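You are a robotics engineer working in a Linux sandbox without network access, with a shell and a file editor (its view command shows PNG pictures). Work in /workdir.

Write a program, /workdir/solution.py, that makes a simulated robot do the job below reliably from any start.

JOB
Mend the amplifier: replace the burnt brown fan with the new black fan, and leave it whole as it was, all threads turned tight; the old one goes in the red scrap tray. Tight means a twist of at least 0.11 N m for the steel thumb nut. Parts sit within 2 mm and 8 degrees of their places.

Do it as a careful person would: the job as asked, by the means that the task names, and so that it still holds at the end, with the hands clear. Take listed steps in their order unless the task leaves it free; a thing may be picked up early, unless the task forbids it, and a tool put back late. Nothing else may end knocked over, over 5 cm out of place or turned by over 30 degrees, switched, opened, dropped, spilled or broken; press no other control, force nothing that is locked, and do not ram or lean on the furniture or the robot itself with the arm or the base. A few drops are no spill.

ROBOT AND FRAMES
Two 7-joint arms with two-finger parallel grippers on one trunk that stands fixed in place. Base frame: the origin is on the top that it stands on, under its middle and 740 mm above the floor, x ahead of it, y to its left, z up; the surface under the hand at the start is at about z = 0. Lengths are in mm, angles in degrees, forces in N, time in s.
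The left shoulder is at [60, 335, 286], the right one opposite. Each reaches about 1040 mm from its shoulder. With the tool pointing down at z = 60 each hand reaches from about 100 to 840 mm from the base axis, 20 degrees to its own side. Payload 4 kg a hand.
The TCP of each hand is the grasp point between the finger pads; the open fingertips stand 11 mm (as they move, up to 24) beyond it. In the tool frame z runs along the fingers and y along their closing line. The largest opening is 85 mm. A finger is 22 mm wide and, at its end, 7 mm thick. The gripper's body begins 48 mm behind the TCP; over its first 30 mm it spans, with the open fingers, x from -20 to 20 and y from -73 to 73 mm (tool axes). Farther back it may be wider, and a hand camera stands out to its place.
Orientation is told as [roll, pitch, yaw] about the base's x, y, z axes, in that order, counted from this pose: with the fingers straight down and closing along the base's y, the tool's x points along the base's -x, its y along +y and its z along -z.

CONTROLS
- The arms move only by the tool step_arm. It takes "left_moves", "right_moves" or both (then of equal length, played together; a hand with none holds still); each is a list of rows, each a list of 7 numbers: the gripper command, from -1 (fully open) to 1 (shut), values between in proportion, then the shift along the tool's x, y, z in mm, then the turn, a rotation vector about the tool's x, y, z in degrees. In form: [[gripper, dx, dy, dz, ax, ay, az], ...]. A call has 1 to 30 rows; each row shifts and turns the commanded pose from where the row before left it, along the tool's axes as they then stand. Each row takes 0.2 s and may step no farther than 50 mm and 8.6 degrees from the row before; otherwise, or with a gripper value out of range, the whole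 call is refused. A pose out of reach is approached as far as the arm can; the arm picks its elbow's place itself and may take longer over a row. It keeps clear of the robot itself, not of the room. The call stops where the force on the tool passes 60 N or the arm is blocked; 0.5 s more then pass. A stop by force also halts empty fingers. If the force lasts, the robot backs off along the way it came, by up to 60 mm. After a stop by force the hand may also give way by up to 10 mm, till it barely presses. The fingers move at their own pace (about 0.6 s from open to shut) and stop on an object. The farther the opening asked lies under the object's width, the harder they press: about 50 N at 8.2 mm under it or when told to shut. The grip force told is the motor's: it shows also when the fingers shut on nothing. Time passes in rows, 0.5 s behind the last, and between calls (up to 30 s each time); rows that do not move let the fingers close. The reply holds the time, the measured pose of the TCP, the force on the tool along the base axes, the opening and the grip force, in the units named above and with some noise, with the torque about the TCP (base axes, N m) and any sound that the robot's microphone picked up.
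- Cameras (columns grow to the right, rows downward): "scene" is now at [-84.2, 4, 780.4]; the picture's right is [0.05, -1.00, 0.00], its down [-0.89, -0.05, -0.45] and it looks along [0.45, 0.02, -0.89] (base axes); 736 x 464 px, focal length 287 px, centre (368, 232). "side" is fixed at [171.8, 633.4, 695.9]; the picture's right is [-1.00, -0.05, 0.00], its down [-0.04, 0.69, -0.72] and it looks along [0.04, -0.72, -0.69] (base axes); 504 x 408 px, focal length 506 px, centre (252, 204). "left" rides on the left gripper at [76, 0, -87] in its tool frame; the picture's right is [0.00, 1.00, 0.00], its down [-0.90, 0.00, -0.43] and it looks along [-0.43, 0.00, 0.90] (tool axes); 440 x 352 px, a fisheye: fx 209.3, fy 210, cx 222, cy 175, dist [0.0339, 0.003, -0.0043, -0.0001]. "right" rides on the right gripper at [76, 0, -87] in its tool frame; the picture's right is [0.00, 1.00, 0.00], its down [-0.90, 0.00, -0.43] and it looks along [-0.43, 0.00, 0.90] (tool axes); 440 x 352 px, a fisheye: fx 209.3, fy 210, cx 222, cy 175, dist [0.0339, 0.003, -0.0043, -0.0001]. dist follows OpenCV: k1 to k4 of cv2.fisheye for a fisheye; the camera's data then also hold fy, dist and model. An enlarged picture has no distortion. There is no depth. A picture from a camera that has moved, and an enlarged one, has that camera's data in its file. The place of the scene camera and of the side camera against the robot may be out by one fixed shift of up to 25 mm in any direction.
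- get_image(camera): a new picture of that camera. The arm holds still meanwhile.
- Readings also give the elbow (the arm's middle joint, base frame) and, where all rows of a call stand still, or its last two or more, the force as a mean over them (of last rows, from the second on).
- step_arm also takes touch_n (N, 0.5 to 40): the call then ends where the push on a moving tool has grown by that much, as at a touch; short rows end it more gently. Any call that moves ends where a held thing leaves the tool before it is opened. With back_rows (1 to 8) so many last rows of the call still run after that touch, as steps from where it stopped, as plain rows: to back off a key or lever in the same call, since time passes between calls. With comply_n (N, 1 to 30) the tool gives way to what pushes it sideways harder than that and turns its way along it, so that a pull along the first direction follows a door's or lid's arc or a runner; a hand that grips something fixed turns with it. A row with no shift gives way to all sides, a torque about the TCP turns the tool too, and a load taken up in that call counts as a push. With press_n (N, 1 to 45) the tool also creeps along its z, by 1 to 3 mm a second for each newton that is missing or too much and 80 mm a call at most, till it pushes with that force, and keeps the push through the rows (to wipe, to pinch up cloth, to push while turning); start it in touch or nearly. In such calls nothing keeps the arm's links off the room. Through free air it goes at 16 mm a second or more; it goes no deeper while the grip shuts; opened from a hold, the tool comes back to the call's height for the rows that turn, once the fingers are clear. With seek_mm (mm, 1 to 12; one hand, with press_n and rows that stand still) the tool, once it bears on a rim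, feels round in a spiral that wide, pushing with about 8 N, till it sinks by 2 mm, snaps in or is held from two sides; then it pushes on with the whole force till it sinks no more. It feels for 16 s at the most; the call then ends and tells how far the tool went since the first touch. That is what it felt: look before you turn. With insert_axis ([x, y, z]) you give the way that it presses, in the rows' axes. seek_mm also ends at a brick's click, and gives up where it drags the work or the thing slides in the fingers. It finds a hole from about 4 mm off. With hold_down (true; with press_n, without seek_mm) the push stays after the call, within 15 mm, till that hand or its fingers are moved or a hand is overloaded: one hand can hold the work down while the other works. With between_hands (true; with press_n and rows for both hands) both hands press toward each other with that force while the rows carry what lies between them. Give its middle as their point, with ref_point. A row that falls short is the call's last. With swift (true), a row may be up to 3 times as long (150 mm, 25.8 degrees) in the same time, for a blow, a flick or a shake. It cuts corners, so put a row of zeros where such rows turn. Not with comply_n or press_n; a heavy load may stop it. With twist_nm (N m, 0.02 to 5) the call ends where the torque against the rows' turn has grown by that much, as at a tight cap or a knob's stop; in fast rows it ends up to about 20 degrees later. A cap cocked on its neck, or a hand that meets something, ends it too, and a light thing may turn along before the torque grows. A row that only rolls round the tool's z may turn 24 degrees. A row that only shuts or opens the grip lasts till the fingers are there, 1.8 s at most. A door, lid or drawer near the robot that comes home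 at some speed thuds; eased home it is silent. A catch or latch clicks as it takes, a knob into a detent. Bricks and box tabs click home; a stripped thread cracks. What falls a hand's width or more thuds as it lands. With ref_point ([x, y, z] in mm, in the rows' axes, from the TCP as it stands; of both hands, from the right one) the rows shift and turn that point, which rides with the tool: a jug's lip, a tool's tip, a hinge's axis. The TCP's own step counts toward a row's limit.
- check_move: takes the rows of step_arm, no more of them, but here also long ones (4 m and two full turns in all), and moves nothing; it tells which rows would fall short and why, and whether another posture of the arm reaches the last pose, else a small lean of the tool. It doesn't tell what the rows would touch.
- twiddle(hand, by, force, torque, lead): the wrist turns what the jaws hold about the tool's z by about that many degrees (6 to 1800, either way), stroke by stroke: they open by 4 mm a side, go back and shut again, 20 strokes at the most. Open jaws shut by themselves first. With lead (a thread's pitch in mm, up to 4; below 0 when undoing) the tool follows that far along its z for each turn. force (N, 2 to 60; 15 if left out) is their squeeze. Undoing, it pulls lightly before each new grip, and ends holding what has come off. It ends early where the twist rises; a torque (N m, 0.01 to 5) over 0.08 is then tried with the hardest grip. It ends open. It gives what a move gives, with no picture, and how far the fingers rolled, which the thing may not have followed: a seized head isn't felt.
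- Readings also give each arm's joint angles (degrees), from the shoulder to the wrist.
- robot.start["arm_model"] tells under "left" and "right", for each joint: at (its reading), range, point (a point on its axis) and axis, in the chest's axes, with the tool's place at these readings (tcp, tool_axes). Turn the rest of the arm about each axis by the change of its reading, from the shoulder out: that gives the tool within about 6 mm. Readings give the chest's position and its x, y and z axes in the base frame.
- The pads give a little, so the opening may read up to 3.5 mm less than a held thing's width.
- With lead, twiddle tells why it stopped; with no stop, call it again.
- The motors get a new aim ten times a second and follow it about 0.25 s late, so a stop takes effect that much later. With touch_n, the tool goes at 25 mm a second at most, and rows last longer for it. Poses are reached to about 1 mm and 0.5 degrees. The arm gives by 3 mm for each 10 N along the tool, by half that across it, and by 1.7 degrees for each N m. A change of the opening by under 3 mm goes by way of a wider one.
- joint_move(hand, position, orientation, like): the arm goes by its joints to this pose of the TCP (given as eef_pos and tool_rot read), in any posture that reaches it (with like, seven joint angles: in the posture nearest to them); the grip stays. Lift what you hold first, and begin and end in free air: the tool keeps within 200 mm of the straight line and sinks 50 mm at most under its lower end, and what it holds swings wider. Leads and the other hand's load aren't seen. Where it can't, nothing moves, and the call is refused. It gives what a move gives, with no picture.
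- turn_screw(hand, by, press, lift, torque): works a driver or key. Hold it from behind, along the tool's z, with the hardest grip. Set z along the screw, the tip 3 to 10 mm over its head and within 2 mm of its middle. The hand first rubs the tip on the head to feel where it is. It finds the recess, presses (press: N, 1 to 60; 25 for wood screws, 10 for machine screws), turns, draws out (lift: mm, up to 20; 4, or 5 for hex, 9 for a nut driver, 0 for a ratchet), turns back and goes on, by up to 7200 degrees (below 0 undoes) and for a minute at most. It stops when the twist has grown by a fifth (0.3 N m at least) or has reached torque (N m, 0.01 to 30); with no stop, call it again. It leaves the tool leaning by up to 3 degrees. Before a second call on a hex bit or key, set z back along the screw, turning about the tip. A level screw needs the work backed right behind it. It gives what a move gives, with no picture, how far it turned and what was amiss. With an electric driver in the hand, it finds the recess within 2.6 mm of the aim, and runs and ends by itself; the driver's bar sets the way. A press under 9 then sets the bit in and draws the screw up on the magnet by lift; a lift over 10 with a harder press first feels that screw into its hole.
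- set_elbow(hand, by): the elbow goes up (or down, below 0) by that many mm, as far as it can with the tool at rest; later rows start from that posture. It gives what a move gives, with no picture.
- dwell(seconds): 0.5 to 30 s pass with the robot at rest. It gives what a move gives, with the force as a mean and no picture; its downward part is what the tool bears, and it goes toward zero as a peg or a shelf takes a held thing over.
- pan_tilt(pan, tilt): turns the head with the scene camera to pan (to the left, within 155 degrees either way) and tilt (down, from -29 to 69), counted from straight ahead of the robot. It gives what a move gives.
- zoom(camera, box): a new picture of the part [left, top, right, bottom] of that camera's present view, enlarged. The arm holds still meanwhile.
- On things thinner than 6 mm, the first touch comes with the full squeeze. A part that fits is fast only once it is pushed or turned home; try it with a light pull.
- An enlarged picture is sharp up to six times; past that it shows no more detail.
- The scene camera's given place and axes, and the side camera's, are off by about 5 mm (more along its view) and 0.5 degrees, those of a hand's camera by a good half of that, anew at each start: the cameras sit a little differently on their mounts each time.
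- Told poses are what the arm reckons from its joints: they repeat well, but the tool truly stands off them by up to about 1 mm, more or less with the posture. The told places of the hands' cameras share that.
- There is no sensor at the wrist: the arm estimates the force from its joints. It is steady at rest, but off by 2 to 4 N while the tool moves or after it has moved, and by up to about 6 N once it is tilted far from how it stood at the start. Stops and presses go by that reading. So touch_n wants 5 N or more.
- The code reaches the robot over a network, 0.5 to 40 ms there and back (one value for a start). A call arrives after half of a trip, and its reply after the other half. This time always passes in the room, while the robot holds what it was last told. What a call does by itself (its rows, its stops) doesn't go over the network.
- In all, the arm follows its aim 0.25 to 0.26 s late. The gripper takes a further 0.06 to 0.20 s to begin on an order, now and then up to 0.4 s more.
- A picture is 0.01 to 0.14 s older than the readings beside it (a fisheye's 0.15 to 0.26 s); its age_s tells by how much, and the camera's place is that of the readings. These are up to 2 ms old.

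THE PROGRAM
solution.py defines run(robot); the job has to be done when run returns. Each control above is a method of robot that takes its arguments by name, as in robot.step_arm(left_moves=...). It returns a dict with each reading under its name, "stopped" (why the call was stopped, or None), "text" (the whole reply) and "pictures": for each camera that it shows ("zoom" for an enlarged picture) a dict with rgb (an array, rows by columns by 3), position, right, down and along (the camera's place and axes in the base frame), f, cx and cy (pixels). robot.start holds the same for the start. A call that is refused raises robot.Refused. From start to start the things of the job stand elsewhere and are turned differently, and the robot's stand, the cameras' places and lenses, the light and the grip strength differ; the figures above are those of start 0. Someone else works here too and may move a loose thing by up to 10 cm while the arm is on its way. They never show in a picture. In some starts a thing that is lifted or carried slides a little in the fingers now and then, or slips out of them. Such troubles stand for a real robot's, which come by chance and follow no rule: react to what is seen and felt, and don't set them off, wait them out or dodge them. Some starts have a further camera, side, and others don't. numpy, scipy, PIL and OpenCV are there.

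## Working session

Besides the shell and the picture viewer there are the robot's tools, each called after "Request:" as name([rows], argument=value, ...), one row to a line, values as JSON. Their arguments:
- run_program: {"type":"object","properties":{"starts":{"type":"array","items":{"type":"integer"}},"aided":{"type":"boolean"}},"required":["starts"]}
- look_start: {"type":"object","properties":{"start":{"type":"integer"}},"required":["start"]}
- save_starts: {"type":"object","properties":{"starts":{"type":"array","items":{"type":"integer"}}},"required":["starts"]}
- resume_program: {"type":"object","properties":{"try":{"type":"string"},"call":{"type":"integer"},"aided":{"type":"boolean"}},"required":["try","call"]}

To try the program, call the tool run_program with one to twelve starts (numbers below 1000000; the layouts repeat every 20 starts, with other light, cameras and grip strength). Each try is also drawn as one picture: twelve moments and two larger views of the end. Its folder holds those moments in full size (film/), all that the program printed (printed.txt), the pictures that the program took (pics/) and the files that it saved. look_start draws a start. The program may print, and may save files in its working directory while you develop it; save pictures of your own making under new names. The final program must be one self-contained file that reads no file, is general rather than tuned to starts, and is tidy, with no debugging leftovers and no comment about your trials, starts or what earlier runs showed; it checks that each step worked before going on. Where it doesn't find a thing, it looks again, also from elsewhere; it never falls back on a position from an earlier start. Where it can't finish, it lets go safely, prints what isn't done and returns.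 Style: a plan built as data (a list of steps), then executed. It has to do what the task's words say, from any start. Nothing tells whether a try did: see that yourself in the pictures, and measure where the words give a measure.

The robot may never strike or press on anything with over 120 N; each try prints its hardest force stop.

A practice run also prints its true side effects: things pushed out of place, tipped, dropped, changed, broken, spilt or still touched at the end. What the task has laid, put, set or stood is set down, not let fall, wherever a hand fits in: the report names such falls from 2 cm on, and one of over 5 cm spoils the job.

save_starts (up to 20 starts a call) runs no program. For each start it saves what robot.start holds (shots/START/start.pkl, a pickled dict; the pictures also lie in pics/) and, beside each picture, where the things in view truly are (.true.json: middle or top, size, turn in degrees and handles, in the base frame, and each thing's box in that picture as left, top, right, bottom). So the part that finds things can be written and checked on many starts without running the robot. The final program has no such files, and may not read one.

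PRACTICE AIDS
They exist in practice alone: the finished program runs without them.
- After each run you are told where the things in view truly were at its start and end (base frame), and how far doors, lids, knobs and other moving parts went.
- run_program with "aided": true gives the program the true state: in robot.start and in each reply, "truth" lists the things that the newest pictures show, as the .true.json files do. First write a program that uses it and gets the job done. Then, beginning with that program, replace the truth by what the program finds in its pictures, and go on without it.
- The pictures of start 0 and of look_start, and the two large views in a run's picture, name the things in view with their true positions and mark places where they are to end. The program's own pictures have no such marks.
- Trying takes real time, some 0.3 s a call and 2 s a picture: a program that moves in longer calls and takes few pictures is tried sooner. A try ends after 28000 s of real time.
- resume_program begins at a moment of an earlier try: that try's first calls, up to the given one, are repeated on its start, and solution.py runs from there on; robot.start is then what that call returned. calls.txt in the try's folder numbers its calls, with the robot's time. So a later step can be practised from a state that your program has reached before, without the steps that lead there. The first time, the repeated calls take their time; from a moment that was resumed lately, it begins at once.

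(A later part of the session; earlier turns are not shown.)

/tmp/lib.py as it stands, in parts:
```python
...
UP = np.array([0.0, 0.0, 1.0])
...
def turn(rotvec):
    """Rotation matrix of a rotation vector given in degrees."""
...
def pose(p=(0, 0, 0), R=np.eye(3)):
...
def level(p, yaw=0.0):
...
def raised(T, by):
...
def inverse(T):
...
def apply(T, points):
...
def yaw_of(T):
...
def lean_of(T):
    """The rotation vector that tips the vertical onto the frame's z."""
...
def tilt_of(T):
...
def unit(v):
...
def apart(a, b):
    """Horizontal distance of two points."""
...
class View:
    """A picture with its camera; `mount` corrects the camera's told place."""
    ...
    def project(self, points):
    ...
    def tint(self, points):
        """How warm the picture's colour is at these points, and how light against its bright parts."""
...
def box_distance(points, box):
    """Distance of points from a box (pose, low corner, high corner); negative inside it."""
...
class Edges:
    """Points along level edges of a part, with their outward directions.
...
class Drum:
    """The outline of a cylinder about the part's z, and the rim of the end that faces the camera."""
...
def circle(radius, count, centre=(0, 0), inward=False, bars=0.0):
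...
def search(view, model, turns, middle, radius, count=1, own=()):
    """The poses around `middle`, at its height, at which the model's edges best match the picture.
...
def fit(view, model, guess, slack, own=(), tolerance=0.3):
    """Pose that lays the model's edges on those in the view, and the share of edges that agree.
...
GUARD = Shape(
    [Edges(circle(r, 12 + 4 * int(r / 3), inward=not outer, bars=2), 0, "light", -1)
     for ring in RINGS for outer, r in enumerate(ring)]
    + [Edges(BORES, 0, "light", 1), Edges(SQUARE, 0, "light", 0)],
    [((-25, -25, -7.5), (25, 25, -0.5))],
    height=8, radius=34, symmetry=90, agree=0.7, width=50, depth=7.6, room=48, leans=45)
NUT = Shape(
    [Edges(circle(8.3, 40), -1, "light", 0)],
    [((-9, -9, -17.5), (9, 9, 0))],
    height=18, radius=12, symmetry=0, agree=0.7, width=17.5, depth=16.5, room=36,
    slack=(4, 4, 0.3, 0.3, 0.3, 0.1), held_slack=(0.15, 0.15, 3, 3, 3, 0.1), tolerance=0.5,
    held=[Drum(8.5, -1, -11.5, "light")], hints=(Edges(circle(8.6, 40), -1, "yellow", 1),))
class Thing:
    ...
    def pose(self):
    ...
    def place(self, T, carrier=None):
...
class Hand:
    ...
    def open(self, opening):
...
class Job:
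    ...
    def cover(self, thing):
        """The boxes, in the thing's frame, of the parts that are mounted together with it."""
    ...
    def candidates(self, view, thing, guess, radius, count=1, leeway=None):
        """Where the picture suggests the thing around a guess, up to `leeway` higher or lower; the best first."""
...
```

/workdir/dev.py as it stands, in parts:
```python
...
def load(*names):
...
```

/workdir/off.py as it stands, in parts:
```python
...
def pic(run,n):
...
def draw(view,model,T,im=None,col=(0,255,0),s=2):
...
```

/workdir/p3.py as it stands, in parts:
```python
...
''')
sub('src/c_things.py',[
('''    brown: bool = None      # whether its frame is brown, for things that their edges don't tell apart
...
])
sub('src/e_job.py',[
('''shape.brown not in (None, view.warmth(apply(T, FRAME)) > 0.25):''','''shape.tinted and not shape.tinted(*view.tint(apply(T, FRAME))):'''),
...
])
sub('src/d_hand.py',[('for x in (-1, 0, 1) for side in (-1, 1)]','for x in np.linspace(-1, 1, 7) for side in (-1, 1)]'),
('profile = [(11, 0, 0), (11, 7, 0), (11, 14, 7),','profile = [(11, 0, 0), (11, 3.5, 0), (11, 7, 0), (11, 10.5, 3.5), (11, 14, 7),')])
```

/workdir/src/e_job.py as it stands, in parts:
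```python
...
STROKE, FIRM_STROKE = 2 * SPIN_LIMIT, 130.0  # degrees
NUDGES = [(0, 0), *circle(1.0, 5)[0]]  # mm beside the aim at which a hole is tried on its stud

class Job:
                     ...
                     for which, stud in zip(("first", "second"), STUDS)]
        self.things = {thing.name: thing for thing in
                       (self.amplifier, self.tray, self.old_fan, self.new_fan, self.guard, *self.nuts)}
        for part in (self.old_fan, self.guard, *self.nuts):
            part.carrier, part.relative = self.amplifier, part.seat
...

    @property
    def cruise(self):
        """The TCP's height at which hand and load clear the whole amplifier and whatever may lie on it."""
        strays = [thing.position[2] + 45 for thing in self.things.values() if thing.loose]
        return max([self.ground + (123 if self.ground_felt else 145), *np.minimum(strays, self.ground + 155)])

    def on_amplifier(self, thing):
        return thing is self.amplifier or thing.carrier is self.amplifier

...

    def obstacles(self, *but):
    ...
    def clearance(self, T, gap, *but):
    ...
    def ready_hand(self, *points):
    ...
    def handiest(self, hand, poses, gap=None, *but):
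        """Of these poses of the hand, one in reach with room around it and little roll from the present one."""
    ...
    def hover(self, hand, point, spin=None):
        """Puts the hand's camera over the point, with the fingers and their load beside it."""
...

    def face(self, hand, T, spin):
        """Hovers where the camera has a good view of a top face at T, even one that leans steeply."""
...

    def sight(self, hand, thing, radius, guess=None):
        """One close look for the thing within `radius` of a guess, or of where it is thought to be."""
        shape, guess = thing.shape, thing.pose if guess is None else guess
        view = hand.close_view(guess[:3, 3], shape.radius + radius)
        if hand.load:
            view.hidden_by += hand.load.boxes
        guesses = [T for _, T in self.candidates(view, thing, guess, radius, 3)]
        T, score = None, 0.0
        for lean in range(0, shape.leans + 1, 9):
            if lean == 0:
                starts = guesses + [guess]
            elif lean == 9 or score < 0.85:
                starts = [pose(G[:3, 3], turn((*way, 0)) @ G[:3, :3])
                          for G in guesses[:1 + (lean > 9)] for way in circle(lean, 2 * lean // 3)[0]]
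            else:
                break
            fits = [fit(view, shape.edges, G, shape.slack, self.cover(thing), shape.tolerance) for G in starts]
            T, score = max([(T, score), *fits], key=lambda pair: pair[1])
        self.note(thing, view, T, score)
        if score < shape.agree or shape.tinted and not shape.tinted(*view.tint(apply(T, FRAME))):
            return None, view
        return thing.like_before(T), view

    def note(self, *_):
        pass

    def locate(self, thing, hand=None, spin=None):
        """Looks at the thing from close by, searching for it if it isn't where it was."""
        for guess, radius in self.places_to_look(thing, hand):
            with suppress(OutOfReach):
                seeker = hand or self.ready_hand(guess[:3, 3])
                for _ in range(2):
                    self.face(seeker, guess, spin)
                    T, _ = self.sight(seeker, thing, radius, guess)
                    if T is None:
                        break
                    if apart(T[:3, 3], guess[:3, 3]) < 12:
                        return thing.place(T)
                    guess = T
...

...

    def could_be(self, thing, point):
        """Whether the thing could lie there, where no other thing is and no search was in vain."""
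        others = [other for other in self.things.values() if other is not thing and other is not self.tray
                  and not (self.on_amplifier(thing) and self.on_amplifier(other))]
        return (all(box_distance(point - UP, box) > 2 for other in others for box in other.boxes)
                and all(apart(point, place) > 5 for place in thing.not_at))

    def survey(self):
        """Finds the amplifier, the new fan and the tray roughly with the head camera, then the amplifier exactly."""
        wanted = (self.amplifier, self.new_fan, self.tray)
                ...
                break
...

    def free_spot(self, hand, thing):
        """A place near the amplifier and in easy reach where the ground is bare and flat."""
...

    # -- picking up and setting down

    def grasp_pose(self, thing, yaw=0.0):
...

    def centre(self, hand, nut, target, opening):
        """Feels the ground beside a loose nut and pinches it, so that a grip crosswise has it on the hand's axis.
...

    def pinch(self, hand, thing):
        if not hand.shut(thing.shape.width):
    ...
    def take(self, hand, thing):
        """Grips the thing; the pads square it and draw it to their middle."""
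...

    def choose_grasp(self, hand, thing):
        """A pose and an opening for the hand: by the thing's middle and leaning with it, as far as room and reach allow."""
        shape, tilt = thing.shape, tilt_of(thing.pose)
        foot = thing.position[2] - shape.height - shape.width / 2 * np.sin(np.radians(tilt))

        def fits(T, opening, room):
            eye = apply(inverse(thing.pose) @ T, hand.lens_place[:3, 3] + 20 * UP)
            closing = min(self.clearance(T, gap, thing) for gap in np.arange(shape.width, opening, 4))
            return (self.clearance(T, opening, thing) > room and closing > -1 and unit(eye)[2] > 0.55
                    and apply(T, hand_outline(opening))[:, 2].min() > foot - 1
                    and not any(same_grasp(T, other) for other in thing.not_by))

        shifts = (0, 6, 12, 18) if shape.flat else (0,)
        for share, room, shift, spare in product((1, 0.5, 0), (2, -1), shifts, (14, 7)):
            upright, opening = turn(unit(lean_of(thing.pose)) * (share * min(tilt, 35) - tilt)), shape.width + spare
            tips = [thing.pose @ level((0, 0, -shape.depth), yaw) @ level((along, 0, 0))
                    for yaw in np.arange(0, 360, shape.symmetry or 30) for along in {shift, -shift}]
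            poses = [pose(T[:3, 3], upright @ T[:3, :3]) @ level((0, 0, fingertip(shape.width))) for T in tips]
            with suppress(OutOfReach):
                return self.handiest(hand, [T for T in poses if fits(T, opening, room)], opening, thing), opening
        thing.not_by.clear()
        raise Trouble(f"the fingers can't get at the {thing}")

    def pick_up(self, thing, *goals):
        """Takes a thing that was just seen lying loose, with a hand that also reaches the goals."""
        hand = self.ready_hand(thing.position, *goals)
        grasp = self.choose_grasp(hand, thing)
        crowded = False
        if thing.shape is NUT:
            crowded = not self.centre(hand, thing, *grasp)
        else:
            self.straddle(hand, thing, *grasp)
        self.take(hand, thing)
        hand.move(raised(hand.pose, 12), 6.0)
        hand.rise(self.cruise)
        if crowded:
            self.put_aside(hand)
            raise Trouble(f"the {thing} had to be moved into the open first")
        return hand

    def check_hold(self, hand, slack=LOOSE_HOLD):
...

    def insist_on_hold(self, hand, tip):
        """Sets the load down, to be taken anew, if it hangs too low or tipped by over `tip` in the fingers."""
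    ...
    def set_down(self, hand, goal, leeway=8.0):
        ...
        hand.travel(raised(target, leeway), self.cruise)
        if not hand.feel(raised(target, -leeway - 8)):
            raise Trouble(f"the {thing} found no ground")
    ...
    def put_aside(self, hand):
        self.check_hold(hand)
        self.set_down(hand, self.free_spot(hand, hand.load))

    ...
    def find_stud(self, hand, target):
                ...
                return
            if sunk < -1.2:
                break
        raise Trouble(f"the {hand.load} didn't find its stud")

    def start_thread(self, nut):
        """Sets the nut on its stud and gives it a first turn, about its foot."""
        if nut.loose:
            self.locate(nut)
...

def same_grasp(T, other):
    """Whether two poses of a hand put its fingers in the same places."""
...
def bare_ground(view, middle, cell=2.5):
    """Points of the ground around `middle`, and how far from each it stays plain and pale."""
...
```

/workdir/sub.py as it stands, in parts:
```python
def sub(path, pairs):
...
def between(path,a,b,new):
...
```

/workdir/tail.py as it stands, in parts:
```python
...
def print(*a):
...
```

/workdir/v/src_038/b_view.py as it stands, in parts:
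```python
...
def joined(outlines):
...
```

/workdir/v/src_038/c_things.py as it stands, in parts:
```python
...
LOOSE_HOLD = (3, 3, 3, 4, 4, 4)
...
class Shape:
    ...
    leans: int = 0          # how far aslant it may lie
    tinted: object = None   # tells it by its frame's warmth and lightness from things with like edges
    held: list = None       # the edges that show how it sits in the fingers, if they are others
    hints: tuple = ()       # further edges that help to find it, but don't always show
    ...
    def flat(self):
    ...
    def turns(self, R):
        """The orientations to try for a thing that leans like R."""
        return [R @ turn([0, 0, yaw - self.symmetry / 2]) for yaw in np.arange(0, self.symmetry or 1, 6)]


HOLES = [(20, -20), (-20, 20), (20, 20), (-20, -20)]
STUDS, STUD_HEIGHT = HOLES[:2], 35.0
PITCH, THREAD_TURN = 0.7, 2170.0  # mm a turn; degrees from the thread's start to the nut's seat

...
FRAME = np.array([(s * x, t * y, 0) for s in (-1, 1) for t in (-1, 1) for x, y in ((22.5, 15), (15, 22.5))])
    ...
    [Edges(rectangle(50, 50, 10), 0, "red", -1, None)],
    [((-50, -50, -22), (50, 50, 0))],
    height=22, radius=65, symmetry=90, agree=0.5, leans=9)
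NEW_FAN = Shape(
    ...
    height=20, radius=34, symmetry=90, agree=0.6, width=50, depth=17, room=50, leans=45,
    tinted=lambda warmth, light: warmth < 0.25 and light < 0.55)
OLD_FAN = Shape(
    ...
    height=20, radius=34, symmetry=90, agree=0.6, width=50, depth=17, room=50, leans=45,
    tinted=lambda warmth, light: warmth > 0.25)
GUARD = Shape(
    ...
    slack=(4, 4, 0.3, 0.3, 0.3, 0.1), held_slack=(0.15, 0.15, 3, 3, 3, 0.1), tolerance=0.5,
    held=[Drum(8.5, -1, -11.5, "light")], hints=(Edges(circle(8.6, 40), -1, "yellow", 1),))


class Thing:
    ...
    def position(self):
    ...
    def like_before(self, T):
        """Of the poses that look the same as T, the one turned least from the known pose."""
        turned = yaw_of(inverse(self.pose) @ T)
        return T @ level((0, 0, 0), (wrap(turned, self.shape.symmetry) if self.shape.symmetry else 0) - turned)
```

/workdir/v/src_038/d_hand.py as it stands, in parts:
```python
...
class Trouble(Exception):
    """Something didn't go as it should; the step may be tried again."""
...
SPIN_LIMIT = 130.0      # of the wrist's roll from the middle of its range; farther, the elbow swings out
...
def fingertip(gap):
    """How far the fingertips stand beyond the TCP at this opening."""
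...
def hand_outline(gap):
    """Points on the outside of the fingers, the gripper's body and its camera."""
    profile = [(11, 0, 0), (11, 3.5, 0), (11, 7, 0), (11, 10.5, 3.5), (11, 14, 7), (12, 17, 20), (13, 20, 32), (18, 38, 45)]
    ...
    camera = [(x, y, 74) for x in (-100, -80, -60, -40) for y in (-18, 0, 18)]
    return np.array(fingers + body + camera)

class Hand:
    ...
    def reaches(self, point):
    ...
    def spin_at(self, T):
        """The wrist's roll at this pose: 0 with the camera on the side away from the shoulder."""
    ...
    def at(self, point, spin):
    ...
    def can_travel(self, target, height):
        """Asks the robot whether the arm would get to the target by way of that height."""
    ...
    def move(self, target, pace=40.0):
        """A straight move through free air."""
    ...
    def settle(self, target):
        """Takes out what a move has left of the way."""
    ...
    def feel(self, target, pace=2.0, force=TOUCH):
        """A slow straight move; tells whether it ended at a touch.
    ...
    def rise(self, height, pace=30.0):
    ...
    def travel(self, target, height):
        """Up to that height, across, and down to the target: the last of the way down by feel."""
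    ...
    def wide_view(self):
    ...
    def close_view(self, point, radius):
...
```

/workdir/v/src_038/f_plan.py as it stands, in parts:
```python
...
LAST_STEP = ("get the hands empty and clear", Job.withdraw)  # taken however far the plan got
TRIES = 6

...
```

```bash
cd /workdir; cat > t16.py <<'E'
from off import *
LY=[Drum(8.6,-1,-11.5,'light'),Drum(5.9,-12.5,-18,'light')]
TURNS=[turn((0,0,y))@turn((0,90,0)) for y in range(0,360,10)]
def both(v,mid,LY=LY,tol=0.5):
    up=max([fit(v,NUT.edges,G,NUT.slack,(),0.5) for _,G in search(v,[*NUT.edges,*NUT.hints],[np.eye(3)],[*mid[:2],mid[2]+18],22,3)],key=lambda p:p[1])
    c=search(v,LY,TURNS,[*mid[:2],mid[2]+8.75],26,3)
    ly=max([fit(v,LY,G,(4,4,.3,.3,.3,10),(),tol) for _,G in c],key=lambda p:p[1])
    return up,ly,c[0][0]
if __name__=='__main__':
  ims=[]
  for n in (532,535,561,568,577,393,415):
    v=View(pic('038_start95',n)); ray=v.camera[:3,:3]@np.r_[(v.size/2-v.centre)/v.focal,1]; mid=v.eye+ray*(16-v.eye[2])/ray[2]; mid[2]=7
    up,ly,m=both(v,mid); print(n,'upright %.2f lying %.2f merit %.2f'%(up[1],ly[1],m),ly[0][:3,3],ly[0][:3,2],v.tint(apply(up[0],np.c_[circle(5,8)[0],np.full(8,-6)])))
    im=draw(v,LY,ly[0],s=2); im=draw(v,NUT.edges,up[0],im,(255,0,0),2); c=(v.project(apply(ly[0],(0,0,-9)))*2).astype(int); im=np.pad(im,((160,160),(160,160),(0,0))); ims.append(im[c[1]:c[1]+320,c[0]:c[0]+320])
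  ims.append(ims[0]*0); cv2.imwrite('/tmp/o.png',np.vstack([np.hstack(ims[:4]),np.hstack(ims[4:])])[...,::-1])
  start=pickle.load(open('shots/15/start.pkl','rb'))
  class R: pass
  r=R(); r.start=start; job=Job(r); job.amplifier.place(level((330,18,45),0)); job.old_fan.place(level((320,-190,34))); job.new_fan.carrier,job.new_fan.relative=job.amplifier,job.new_fan.seat; job.nuts[1].place(level((0,0,0)))
  for n in (429,432,444,447,450,453):
    v=View(pic('038_start95',n)); cs=job.candidates(v,job.guard,job.guard.pose,22,3); print(n,[(round(m,2),G[:3,3],round(fit(v,GUARD.edges,G,GUARD.slack,job.cover(job.guard))[1],2)) for m,G in cs], fit(v,GUARD.edges,job.guard.pose,GUARD.slack,job.cover(job.guard))[1])
E
python3 t16.py
```

```text
532 upright 0.82 lying 0.42 merit 0.28 [ 262.07 -155.34   15.75] [ 0.96 -0.28  0.  ] (np.float32(0.35975245), np.float32(0.6865984))
535 upright 0.70 lying 0.31 merit 0.33 [ 222.71 -161.86   15.75] [ 0.99 -0.14  0.  ] (np.float32(0.3470509), np.float32(0.6965644))
561 upright 0.60 lying 0.30 merit 0.30 [280.18 139.4   15.75] [-1.   -0.03 -0.  ] (np.float32(0.32600522), np.float32(0.7152678))
568 upright 0.62 lying 0.32 merit 0.32 [284.62 133.46  15.75] [-0.93 -0.37 -0.  ] (np.float32(0.40812498), np.float32(0.7313819))
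577 upright 0.42 lying 0.44 merit 0.27 [307.06 144.16  15.75] [ 0.98  0.18 -0.  ] (np.float32(0.32054627), np.float32(0.91621435))
393 upright 1.00 lying 0.29 merit 0.35 [277.39 -98.64  15.75] [ 0.78 -0.62 -0.  ] (np.float32(0.15746266), np.float32(1.0631659))
415 upright 0.78 lying 0.60 merit 0.49 [ 355.61 -169.62   15.75] [-1.    0.03  0.  ] (np.float32(1.1045978), np.float32(0.15346387))
429 [(0.73, array([327.,  16.,  73.]), 0.95), (0.29, array([331.,  25.,  87.]), 0.29), (0.26, array([323.,   6.,  59.]), 0.3)] 0.3230769230769231
432 [(0.72, array([327.,  21.,  73.]), 0.99), (0.32, array([320.,  24.,  52.]), 0.27), (0.25, array([339.,  16.,  87.]), 0.28)] 0.2530612244897959
444 [(0.75, array([327.,  16.,  73.]), 0.95), (0.34, array([331.,  23.,  87.]), 0.34), (0.28, array([329.,  31.,  94.]), 0.33)] 0.3076923076923077
447 [(0.73, array([327.,  21.,  73.]), 1.0), (0.28, array([320.,  24.,  52.]), 0.42), (0.24, array([341.,  15.,  94.]), 0.28)] 0.2612244897959184
450 [(0.71, array([334.,  21.,  73.]), 0.96), (0.24, array([332.,  13.,  94.]), 0.23), (0.24, array([329.,  14.,  87.]), 0.34)] 0.2827868852459016
453 [(0.74, array([334.,  16.,  73.]), 0.93), (0.3, array([324.,  13.,  94.]), 0.31), (0.28, array([345.,  18.,  52.]), 0.26)] 0.24615384615384617
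```

View /tmp/o.png

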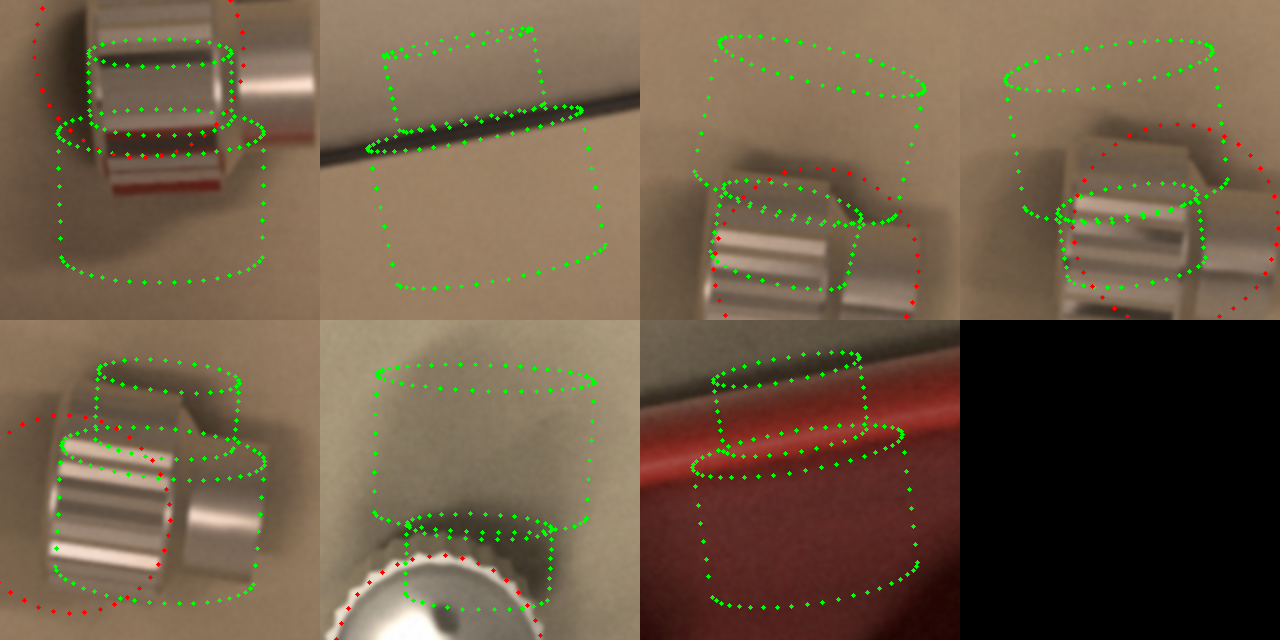

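```bash
cd /workdir; cat > /tmp/p.py <<'E'
from sub import *
between('src/b_view.py','class Drum:','def circle(','''class Drum:
    """The outline of a cylinder about the part's z, and the rim of the end that faces the camera.

    ribs: further lines along the side that faces the camera.
    """

    sign = 0

    def __init__(self, radius, top, bottom, channel, ribs=0):
        self.radius, self.ends, self.channel, self.ribs = radius, (top, bottom), channel, ribs
        self.outward = np.c_[circle(1.0, int(5 * radius))[1], np.zeros(int(5 * radius))]
        self.points = self.outward * radius + UP * bottom

    def seen_from(self, eye):
        pieces = []
        wall_faces = self.outward @ eye > self.radius
        for z, face in zip(self.ends, (UP, -UP)):
            outward = self.outward[wall_faces | ((eye[2] - z) * face[2] > 0)]
            pieces.append((outward * self.radius + UP * z, np.cross(UP, outward)))
        if np.hypot(*eye[:2]) > 2 * self.radius:
            heights = np.linspace(*self.ends, 8)[1:-1]
            for side in np.linspace(-1, 1, self.ribs + 2):
                angle = np.arctan2(eye[1], eye[0]) + side * np.arccos(self.radius / np.hypot(*eye[:2]))
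                line = self.radius * np.array([np.cos(angle), np.sin(angle), 0]) + np.outer(heights, UP)
                pieces.append((line, np.tile(UP, (len(heights), 1))))
        points, along = joined(pieces)
        return points, along, unit(np.cross(along, eye - points))


''')
E
PYTHONPATH=. python3 /tmp/p.py
cat > t16.py <<'E'
from off import *
TURNS=[turn((0,0,y))@turn((0,90,0)) for y in range(0,360,10)]
def both(v,mid,LY,HI,tol=0.5):
    up=max([fit(v,NUT.edges,G,NUT.slack,(),0.5) for _,G in search(v,[*NUT.edges,*NUT.hints],[np.eye(3)],[*mid[:2],mid[2]+18],22,3)],key=lambda p:p[1])
    c=search(v,LY+HI,TURNS,[*mid[:2],mid[2]+8.75],26,3)
    ly=max([fit(v,LY,G,(4,4,.3,.3,.3,10),(),tol) for _,G in c],key=lambda p:p[1])
    return up,ly,c[0][0]
mount,_=pickle.load(open('/tmp/m88.pkl','rb'))
if __name__=='__main__':
  rows=[]
  for LY,HI in (([Drum(8.6,-1.3,-10.8,'light'),Drum(5.7,-12.3,-18,'light')],[]),([Drum(8.6,-1.3,-10.8,'light'),Drum(5.7,-12.3,-18,'light')],[Drum(8.6,-1.3,-10.8,'light',7)])):
   ims=[]
   for n in (532,535,561,568,577,393):
    v=View(pic('038_start95',n),pose((0,0,-4)) if n>420 else np.eye(4)); ray=v.camera[:3,:3]@np.r_[(v.size/2-v.centre)/v.focal,1]; mid=v.eye+ray*(16-v.eye[2])/ray[2]; mid[2]=7
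    up,ly,m=both(v,mid,LY,HI); print(n,'upright %.2f lying %.2f merit %.2f'%(up[1],ly[1],m),ly[0][:3,3],ly[0][:3,2])
    im=draw(v,LY,ly[0],s=1.3); c=(v.project(apply(ly[0],(0,0,-9)))*1.3).astype(int); im=np.pad(im,((110,110),(110,110),(0,0))); ims.append(im[c[1]:c[1]+220,c[0]:c[0]+220])
   rows.append(np.hstack(ims))
  cv2.imwrite('/tmp/o.png',np.vstack(rows)[...,::-1])
E
python3 t16.py
```

```text
532 upright 0.80 lying 0.49 merit 0.29 [ 261.88 -156.19   15.75] [ 0.96 -0.29  0.  ]
535 upright 0.75 lying 0.77 merit 0.32 [ 248.09 -143.88   15.75] [ 0.25  0.97 -0.  ]
561 upright 0.62 lying 0.67 merit 0.32 [298.2  145.1   15.75] [-0.07  1.    0.  ]
568 upright 0.60 lying 0.63 merit 0.33 [298.31 144.76  15.75] [-0.08  1.    0.  ]
577 upright 0.50 lying 0.61 merit 0.30 [298.49 144.66  15.75] [-0.09  1.    0.  ]
393 upright 1.00 lying 0.54 merit 0.34 [254.86 -92.65  15.75] [-0.38 -0.93  0.  ]
532 upright 0.80 lying 0.73 merit 0.26 [ 247.23 -144.59   15.75] [ 0.23  0.97 -0.  ]
535 upright 0.75 lying 0.77 merit 0.33 [ 248.09 -143.88   15.75] [ 0.25  0.97 -0.  ]
561 upright 0.62 lying 0.67 merit 0.32 [298.2  145.1   15.75] [-0.07  1.    0.  ]
568 upright 0.60 lying 0.63 merit 0.34 [298.31 144.76  15.75] [-0.08  1.    0.  ]
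577 upright 0.50 lying 0.61 merit 0.34 [298.49 144.66  15.75] [-0.09  1.    0.  ]
393 upright 1.00 lying 0.63 merit 0.30 [263.9  -71.86  15.75] [0.37 0.93 0.  ]
```

View /tmp/o.png

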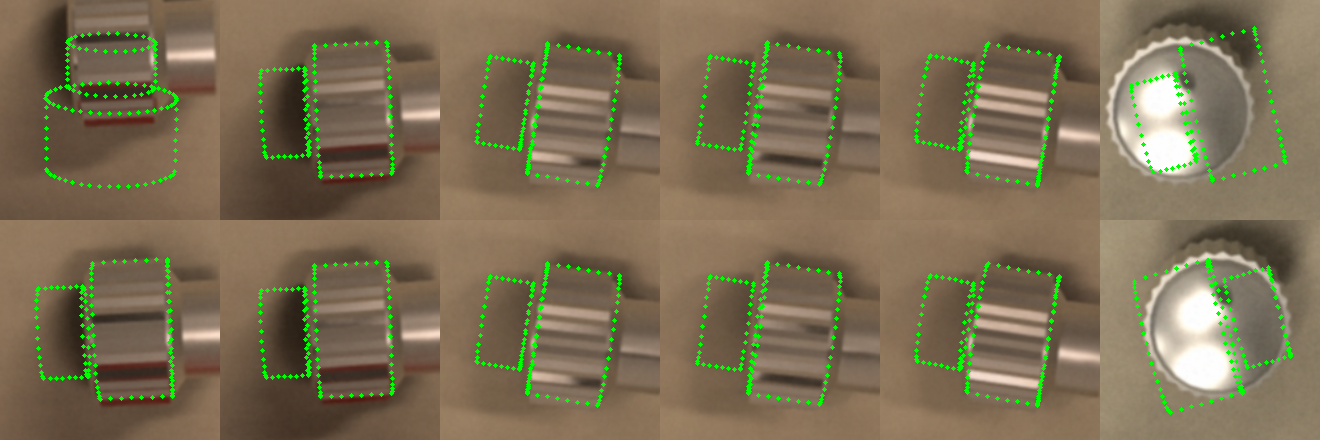

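```bash
cd /workdir; cat > t17.py <<'E'
from off import *
ims=[]
for n,c,a in ((535,(248.09,-143.88),(0.25,0.97)),(561,(298.2,145.1),(-.07,1)),(577,(298.49,144.66),(-.09,1))):
    v=View(pic('038_start95',n),pose((0,0,-4))); a=unit(np.r_[a,0.]); b=np.cross(UP,a)
    s,t=np.meshgrid(np.arange(-16,12,1/16),np.arange(-12,12,1/16))
    P=np.r_[c,15.75]+s[...,None]*a+t[...,None]*b
    im=cv2.remap(v.rgb,v.project(P).astype(np.float32),None,cv2.INTER_CUBIC); im=np.clip((im-30)*1.6,0,255).astype(np.uint8)
    for k in range(-16,12,2): cv2.line(im,((k+16)*16,0),((k+16)*16,14 if k%10 else 30),(0,255,0))
    for k in range(-12,12,2): cv2.line(im,(0,(k+12)*16),(14 if k%10 else 30,(k+12)*16),(0,255,0))
    ims.append(im); print(n,(v.eye-np.r_[c,15.75])@a,(v.eye-np.r_[c,15.75])@b,v.eye[2])
cv2.imwrite('/tmp/o.png',np.hstack(ims)[...,::-1])
import re
sc=[float(m) for f in glob.glob('runs/0[23][189]_start*/trace.txt') for m in re.findall(r'nut score ([0-9.]+)',open(f).read())]
print(len(sc),np.sort(sc)[:25])
E
python3 t17.py
```

```text
535 -5.131293746785874 55.52231038728002 220.50549381478524
561 -11.935219049909655 54.54232987875177 220.2082980098283
577 -1.0217552266228134 55.149991672103404 219.71084813539917
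80 [0.85 0.85 0.85 0.88 0.88 0.9  0.9  0.93 0.93 0.93 0.93 0.93 0.93 0.93 0.93 0.95 0.95 0.95 0.95 0.95 0.95 0.95 0.95 0.95 0.95]
```

View /tmp/o.png

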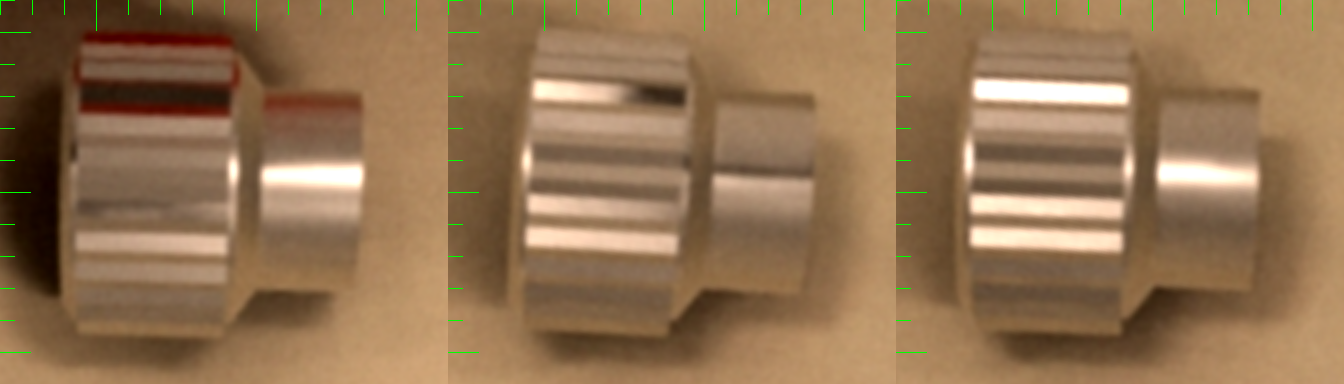

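```bash
cd /workdir; cat > /tmp/p.py <<'E'
from sub import *
sub('src/c_things.py',[
('''    tinted: object = None   # tells it by its frame's warmth and lightness from things with like edges
''','''    tint: tuple = None      # points of it, and a test of their warmth and lightness that things with like edges fail
'''),
('''        return [R @ turn([0, 0, yaw - self.symmetry / 2]) for yaw in np.arange(0, self.symmetry or 1, 6)]
''','''        return [R @ turn([0, 0, yaw - self.symmetry / 2]) for yaw in np.arange(0, self.symmetry or 1, 6)]

    def foot(self, T):
        """The height of its lowest point at this pose."""
        return min(apply(T, list(product(*zip(*solid))))[:, 2].min() for solid in self.solids)
'''),
('''    [((-50, -50, -22), (50, 50, 0))],
''','''    [((-50, -50, -22), (50, 50, -18))]
    + [(np.roll((side, -50, -22), 0)[order], np.roll((side + 8, 50, 0), 0)[order])
       for side in (-50, 42) for order in ([0, 1, 2], [1, 0, 2])],
'''),
('''    tinted=lambda warmth, light: warmth < 0.25 and light < 0.55)''','''    tint=(FRAME, lambda warmth, light: warmth < 0.25 and light < 0.55))'''),
('''    tinted=lambda warmth, light: warmth > 0.25)''','''    tint=(FRAME, lambda warmth, light: warmth > 0.25))'''),
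('''    held=[Drum(8.5, -1, -11.5, "light")], hints=(Edges(circle(8.6, 40), -1, "yellow", 1),))
''','''    held=[Drum(8.5, -1, -11.5, "light")], hints=(Edges(circle(8.6, 40), -1, "yellow", 1),),
    tint=(FRAME / 6 - 5 * UP, lambda warmth, light: warmth < 0.75))
NUT_SIDE = [Drum(9, -0.8, -10, "light", ribs=5), Drum(6, -12, -18, "light", ribs=2)]
NUT_SIDE_DEPTH = 10.0  # of the fingertips along a nut that has fallen over


def has_fallen(shape, T):
    return shape is NUT and tilt_of(T) > 45


def fit_fallen_nut(view, middle, radius):
    """The pose of a nut that lies on its side near `middle`, with its x up, and the share of edges that agree."""
    turns = [turn((0, 0, yaw)) @ turn((0, -90, 0)) for yaw in range(0, 360, 10)]
    either_end = (np.eye(4), pose((0, 0, sum(NUT_SIDE[0].ends)), turn((180, 0, 0))))
    guesses = [G @ end for _, G in search(view, NUT_SIDE, turns, middle, radius, 2) for end in either_end]
    fits = [fit(view, NUT_SIDE, G, (4, 4, 0.3, 0.3, 0.3, 10), (), NUT.tolerance) for G in guesses]
    return max(fits, key=lambda pair: pair[1], default=(None, 0.0))
'''),
('''    @property
    def boxes(self):
        return [] if''','''    @property
    def fallen(self):
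        return has_fallen(self.shape, self.pose)

    @property
    def boxes(self):
        return [] if'''),
('''        """Of the poses that look the same as T, the one turned least from the known pose."""
''','''        """Of the poses that look the same as T, the one turned least from the known pose."""
        if has_fallen(self.shape, T):
            return T
'''),
])
sub('src/c_things.py',[('''    [((-50, -50, -22), (50, 50, -18))]
    + [(np.roll((side, -50, -22), 0)[order], np.roll((side + 8, 50, 0), 0)[order])
       for side in (-50, 42) for order in ([0, 1, 2], [1, 0, 2])],
''','''    [((-50, -50, -22), (50, 50, -18))]
    + [((wall, -50, -22), (wall + 8, 50, 0)) for wall in (-50, 42)]
    + [((-50, wall, -22), (50, wall + 8, 0)) for wall in (-50, 42)],
''')])
sub('src/d_hand.py',[('''    """Points on the outside of the fingers, the gripper's body and its camera."""''','''    """Points on the outside of the fingers, the gripper's body, its camera and the wrist."""'''),
('''    return np.array(fingers + body + camera)''','''    wrist = [(x, y, up) for x, y in circle(42, 12)[0] for up in (85, 115, 145)]
    return np.array(fingers + body + camera + wrist)''')])

between('src/e_job.py','    def sight(self','    def note(self','''    def sight(self, hand, thing, radius, guess=None):
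        """One close look for the thing within `radius` of a guess, or of where it is thought to be."""
        shape, guess = thing.shape, thing.pose if guess is None else guess
        view = hand.close_view(guess[:3, 3], shape.radius + radius)
        if hand.load:
            view.hidden_by += hand.load.boxes
        T, score = (self.match_nut if shape is NUT else self.match)(view, thing, guess, radius)
        self.note(thing, view, T, score)
        if score < shape.agree or shape.tint and not shape.tint[1](*view.tint(apply(T, shape.tint[0]))):
            return None, view
        return thing.like_before(T), view

    def match(self, view, thing, guess, radius):
        """The pose near the guess that suits the picture best, and the share of the edges that agree."""
        shape, best = thing.shape, (None, 0.0)
        guesses = [T for _, T in self.candidates(view, thing, guess, radius, 3)]
        for lean in range(0, shape.leans + 1, 9):
            if lean == 0:
                starts = guesses + [guess]
            elif lean == 9 or best[1] < 0.85:
                starts = [pose(G[:3, 3], turn((*way, 0)) @ G[:3, :3])
                          for G in guesses[:1 + (lean > 9)] for way in circle(lean, 2 * lean // 3)[0]]
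            else:
                break
            fits = [fit(view, shape.edges, G, shape.slack, self.cover(thing), shape.tolerance) for G in starts]
            best = max([best, *fits], key=lambda pair: pair[1])
        return best

    def match_nut(self, view, nut, guess, radius):
        """The same for a nut, which may stand or have fallen over; a fallen one shows fewer of its edges."""
        foot = np.array([*guess[:2, 3], NUT.foot(guess)])
        standing = self.match(view, nut, level(foot + NUT.height * UP), radius)
        if standing[1] > 0.87:
            return standing
        fallen = fit_fallen_nut(view, foot + NUT.width / 2 * UP, radius + 8)
        return fallen if fallen[1] > standing[1] - 0.1 else standing

''')
between('src/e_job.py','    def face(self','    def sight(self','''    def face(self, hand, shape, T, spin):
        """Hovers where the camera has a good view of a thing at T, even of a flat one that leans steeply."""
        if tilt_of(T) < 25 or not shape.flat:
            return self.hover(hand, T[:3, 3], spin)
        point = apply(T, 70 * UP)
        inward = level(point, np.degrees(np.arctan2(-T[1, 2], -T[0, 2])))
        return self.hover(hand, point, np.clip(hand.spin_at(inward), -SPIN_LIMIT, SPIN_LIMIT))

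''')
between('src/e_job.py','    def could_be(self','    def survey(self','''    def could_be(self, thing, point):
        """Whether the thing could lie there, where no other thing is and no search was in vain."""
        others = [other for other in self.things.values()
                  if other is not thing and not (self.on_amplifier(thing) and self.on_amplifier(other))]
        room = 6 if thing.shape is NUT else 2
        return (all(box_distance(point - UP, box) > room for other in others for box in other.boxes)
                and all(apart(point, place) > 5 for place in thing.not_at))

''')
between('src/e_job.py','    def free_spot(self','    # -- picking up','''    def free_spot(self, hand):
        """A pose for the load near the amplifier and in easy reach, where the ground is bare and flat."""
        thing, middle = hand.load, np.array([*self.amplifier.position[:2], self.ground])
        others = [other for other in self.things.values() if other.loose]
        tried = []
        for spin in (None, 0, -120, 120):
            if spin is not None:
                self.hover(hand, middle, spin)
            view = hand.wide_view()
            view.hidden_by += self.obstacles()
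            points, bare = bare_ground(view, middle)
            spots = points[bare > thing.shape.room]
            stretch = np.maximum(np.linalg.norm((spots - hand.shoulder)[:, :2], axis=1) - 550, 0)
            for spot in spots[np.argsort(np.linalg.norm(spots - middle, axis=1) + 0.5 * stretch)]:
                crowded = any(apart(spot, other.position) < other.shape.room + thing.shape.radius + 5 for other in others)
                if crowded or apart(spot, middle) < 120 or any(apart(spot, other) < 30 for other in tried):
                    continue
                for goal in resting_poses(hand, spot) if hand.reaches(spot) else ():
                    target = goal @ inverse(thing.relative)
                    if self.clearance(target, thing.shape.width + 14, thing) > 10:
                        tried.append(spot)
                        if hand.can_travel(target, self.cruise):
                            return goal
        raise Trouble(f"there is no free place for the {thing}")

''')
between('src/e_job.py','    def centre(self','    def pinch(self','''    def feel_ground(self, hand, nut, target, opening):
        """Brings the open fingers down on both sides of a loose nut until they feel the ground, then a little up."""
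        hand.opening = opening
        hand.travel(raised(target, NUT.height + 4), self.cruise)
        touched = hand.feel(raised(target, -20), 3.0)
        ground = apply(hand.pose, hand_outline(hand.gap))[:, 2].min()
        if not touched or ground > self.ground + 9:
            nut.not_at.append(nut.position)
            raise Trouble(f"the fingers didn't feel the ground beside the {nut}")
        if nut.fallen:
            nut.place(raised(nut.pose, ground - NUT.foot(nut.pose)))
            hand.move(raised(hand.pose, 2), 3.0)
        else:
            nut.place(level([*hand.position[:2], ground + NUT.height], yaw_of(hand.pose)))
            hand.move(self.grasp_pose(nut), 3.0)

    def centre(self, hand, nut):
        """Pinches a standing nut and turns the hand, so that the grip crosswise has the nut on the hand's axis.

        Tells whether there was room for that.
        """
        roll, opening = -90 if hand.spin > 0 else 90, hand.opening
        if min(self.clearance(self.grasp_pose(nut, share * roll), opening, nut) for share in (0.5, 1)) < 1:
            return False
        self.pinch(hand, nut)
        hand.open(opening)
        nut.place(level([*hand.position[:2], nut.position[2]], yaw_of(hand.pose)))
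        hand.move(self.grasp_pose(nut, roll))
        hand.settle(self.grasp_pose(nut, roll))
        return True

''')
between('src/e_job.py','    def choose_grasp(self','    def insist_on_hold(self','''    def choose_grasp(self, hand, thing):
        """A pose and an opening for the hand: by the thing's middle and leaning with it, as far as room and reach allow."""
        shape, tilt = thing.shape, tilt_of(thing.pose)
        depth, yaws = (NUT_SIDE_DEPTH, [0]) if thing.fallen else (shape.depth, np.arange(0, 360, shape.symmetry or 30))
        shifts = (0, 6, 12, 18) if shape.flat else (0,)

        def fits(T, opening, room):
            eye = apply(inverse(thing.pose) @ T, hand.lens_place[:3, 3] + 20 * UP)
            closing = min(self.clearance(T, gap, thing) for gap in np.arange(shape.width, opening, 4))
            return (self.clearance(T, opening, thing) > room and closing > -1 and (unit(eye)[2] > 0.55 or thing.fallen)
                    and apply(T, hand_outline(opening))[:, 2].min() > shape.foot(thing.pose) - 1.5
                    and not any(same_grasp(T, other) for other in thing.not_by))

        for share, room, shift, spare in product((1, 0.5, 0), (2, -1), shifts, (14, 7)):
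            upright = turn(unit(lean_of(thing.pose)) * (share * min(tilt, GRASP_LEAN) - tilt))
            tips = [thing.pose @ level((0, 0, -depth), yaw) @ level((along, 0, 0))
                    for yaw in yaws for along in {shift, -shift}]
            poses = [pose(T[:3, 3], upright @ T[:3, :3]) @ level((0, 0, fingertip(shape.width))) for T in tips]
            if thing.fallen and share == 0:
                poses.append(poses[0] @ level((0, 0, 0), 180))
            opening = shape.width + spare
            with suppress(OutOfReach):
                return self.handiest(hand, [T for T in poses if fits(T, opening, room)], opening, thing), opening
        thing.not_by.clear()
        raise Trouble(f"the fingers can't get at the {thing}")

    def pick_up(self, thing, *goals):
        """Takes a thing that was just seen lying loose, with a hand that also reaches the goals."""
        hand = self.ready_hand(thing.position, *goals)
        (self.feel_ground if thing.shape is NUT else self.straddle)(hand, thing, *self.choose_grasp(hand, thing))
        ready = thing.shape is not NUT or not thing.fallen and self.centre(hand, thing)
        self.take(hand, thing)
        hand.move(raised(hand.pose, 12), 6.0)
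        hand.rise(self.cruise)
        if not ready:
            self.put_aside(hand)
            raise Trouble(f"the {thing} has to stand in the open first")
        return hand

    def check_hold(self, hand, slack=LOOSE_HOLD):
        """Looks how the load sits in the fingers; tells whether that was made out.

        The farther a pose lies from the known one, the more of the edges have to speak for it.
        """
        thing, shape = hand.load, hand.load.shape
        before = thing.pose
        view = hand.close_view(thing.position, shape.radius + 10)
        fits = []
        for tip, down in product((0, -10, 10, -20, 20), (0, 3, 6, -3, 9)):
            guess = pose(before[:3, 3] - down * hand.pose[:3, 2], turn(hand.pose[:3, 1] * tip) @ before[:3, :3])
            T, score = fit(view, shape.held or shape.edges, guess, slack, (), shape.tolerance)
            change = inverse(before) @ T
            fits.append((score - 0.01 * (tilt_of(change) + np.linalg.norm(change[:3, 3])), score, T))
            if fits[-1][0] > 0.82:
                break
        _, score, T = max(fits, key=lambda entry: entry[0])
        self.note(thing, view, T, score)
        if score < shape.agree - 0.05:
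            return False
        thing.place(thing.like_before(T), hand)
        return True

''')
sub('src/e_job.py',[
('self.face(seeker, guess, spin)','self.face(seeker, thing.shape, guess, spin)'),
('hand.feel(raised(target, -leeway - 8))','hand.feel(raised(target, -30))'),
('self.free_spot(hand, hand.load)','self.free_spot(hand)'),
('''NUDGES = [''','''GRASP_LEAN, RELEASE_LEAN = 35.0, 47.0  # how far the hand may lean with its camera under it, and over it
NUDGES = ['''),
('''            if sunk < -1.2:
                break
        raise Trouble(f"the {hand.load} didn't find its stud")
''','''            if sunk < -1.2:
                break
        nut = hand.load
        hand.rise(self.cruise)
        self.put_aside(hand)
        raise Trouble(f"the {nut} didn't find its stud")
'''),
('''def same_grasp(T, other):''','''def resting_poses(hand, spot):
    """Poses in which the hand's load may be let go on a spot: level, or so nearly that it falls level.

    A load that hangs too steeply for that stays as it is, turned so that a leaning hand can take it next.
    """
    thing = hand.load
    aslant, ahead = tilt_of(thing.relative), yaw_of(hand.at(spot, 0))
    if aslant < 15:
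        lean, yaws = aslant, [yaw_of(hand.pose)]
    elif aslant < RELEASE_LEAN + 15:
        lean, yaws = min(aslant, RELEASE_LEAN), [ahead, ahead + 50, ahead - 50]
    else:
        lean, yaws = 0.0, [ahead + 100, ahead - 100]
    turns = [turn((0, 0, yaw)) @ turn(-lean * unit(lean_of(thing.relative))) @ thing.relative[:3, :3] for yaw in yaws]
    return [pose(spot - thing.shape.foot(pose(R=R)) * UP, R) for R in turns]


def same_grasp(T, other):'''),
])
sub('src/f_plan.py',[('TRIES = 6','TRIES = 8')])
E
PYTHONPATH=. python3 /tmp/p.py && cat > t16.py <<'E'
from off import *
start=pickle.load(open('shots/15/start.pkl','rb'))
class R: pass
r=R(); r.start=start; job=Job(r); job.ground=7; nut=job.nuts[1]; nut.place(level((0,0,25)))
job.amplifier.place(level((330,18,45),0)); job.tray.place(level((320,-193,32))); job.old_fan.place(level((320,-190,34)))
ims=[]
for n in (532,535,561,568,577,393,415):
    v=View(pic('038_start95',n),pose((0,0,0))); ray=v.camera[:3,:3]@np.r_[(v.size/2-v.centre)/v.focal,1]; mid=v.eye+ray*(16-v.eye[2])/ray[2]; mid[2]=25
    T,s=job.match_nut(v,nut,level(mid),22); F,f=fit_fallen_nut(v,mid-9*UP,30); print(n,'%.2f'%s,has_fallen(NUT,T),'fallen %.2f'%f,F[:3,3],F[:3,2],F[2,0].round(2),np.round(v.tint(apply(T,NUT.tint[0])),2))
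    im=draw(v,NUT_SIDE,F,s=1.1); c=(v.project(apply(F,(0,0,-9)))*1.1).astype(int); im=np.pad(im,((95,95),(95,95),(0,0))); ims.append(im[c[1]:c[1]+190,c[0]:c[0]+190])
cv2.imwrite('/tmp/o.png',np.hstack(ims)[...,::-1])
for n,true in ((409,(247,-149)),(420,(247,-149)),(438,(247,-149)),(523,(247,-149)),(565,(297,140))):
    v=View(pic('038_start95',n)); c=[(m,T) for m,T in job.candidates(v,nut,level((277,-98,25) if n<560 else (297,140,25)),150,12) if job.could_be(nut,T[:3,3])]
    print(n,[(round(m,2),int(apart(T[:3,3],true))) for m,T in c[:5]])
E
python3 t16.py
```

```text
532 0.76 True fallen 0.75 [ 245.07 -156.19   16.  ] [-0.16 -0.99  0.  ] 1.0 [0.3  0.76]
535 0.68 True fallen 0.67 [ 245.84 -155.58   15.99] [-0.24 -0.97 -0.  ] 1.0 [0.32 0.8 ]
561 0.69 True fallen 0.69 [299.31 133.3   16.  ] [ 0.17 -0.99 -0.  ] 1.0 [0.34 0.74]
568 0.63 True fallen 0.63 [297.83 143.67  16.  ] [-0.15  0.99  0.  ] 1.0 [0.31 0.77]
577 0.69 True fallen 0.64 [300.86 133.47  16.  ] [ 0.12 -0.99  0.  ] 1.0 [0.28 1.  ]
393 1.00 False fallen 0.56 [262.66 -71.93  16.  ] [ 0.16  0.99 -0.  ] 1.0 [0.12 1.22]
415 0.77 True fallen 0.77 [ 347.38 -145.23   16.  ] [-0.02  1.   -0.  ] 1.0 [1.07 0.16]
409 [(0.36, 105), (0.33, 97), (0.29, 194), (0.29, 53), (0.28, 161)]
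420 [(0.38, 84), (0.36, 96), (0.35, 89), (0.35, 28), (0.32, 109)]
438 [(0.37, 15), (0.34, 86), (0.32, 75), (0.31, 59), (0.3, 88)]
523 [(0.35, 97), (0.35, 40), (0.34, 17), (0.33, 150), (0.33, 112)]
565 [(0.32, 75), (0.32, 113), (0.31, 116), (0.28, 65), (0.26, 5)]
```

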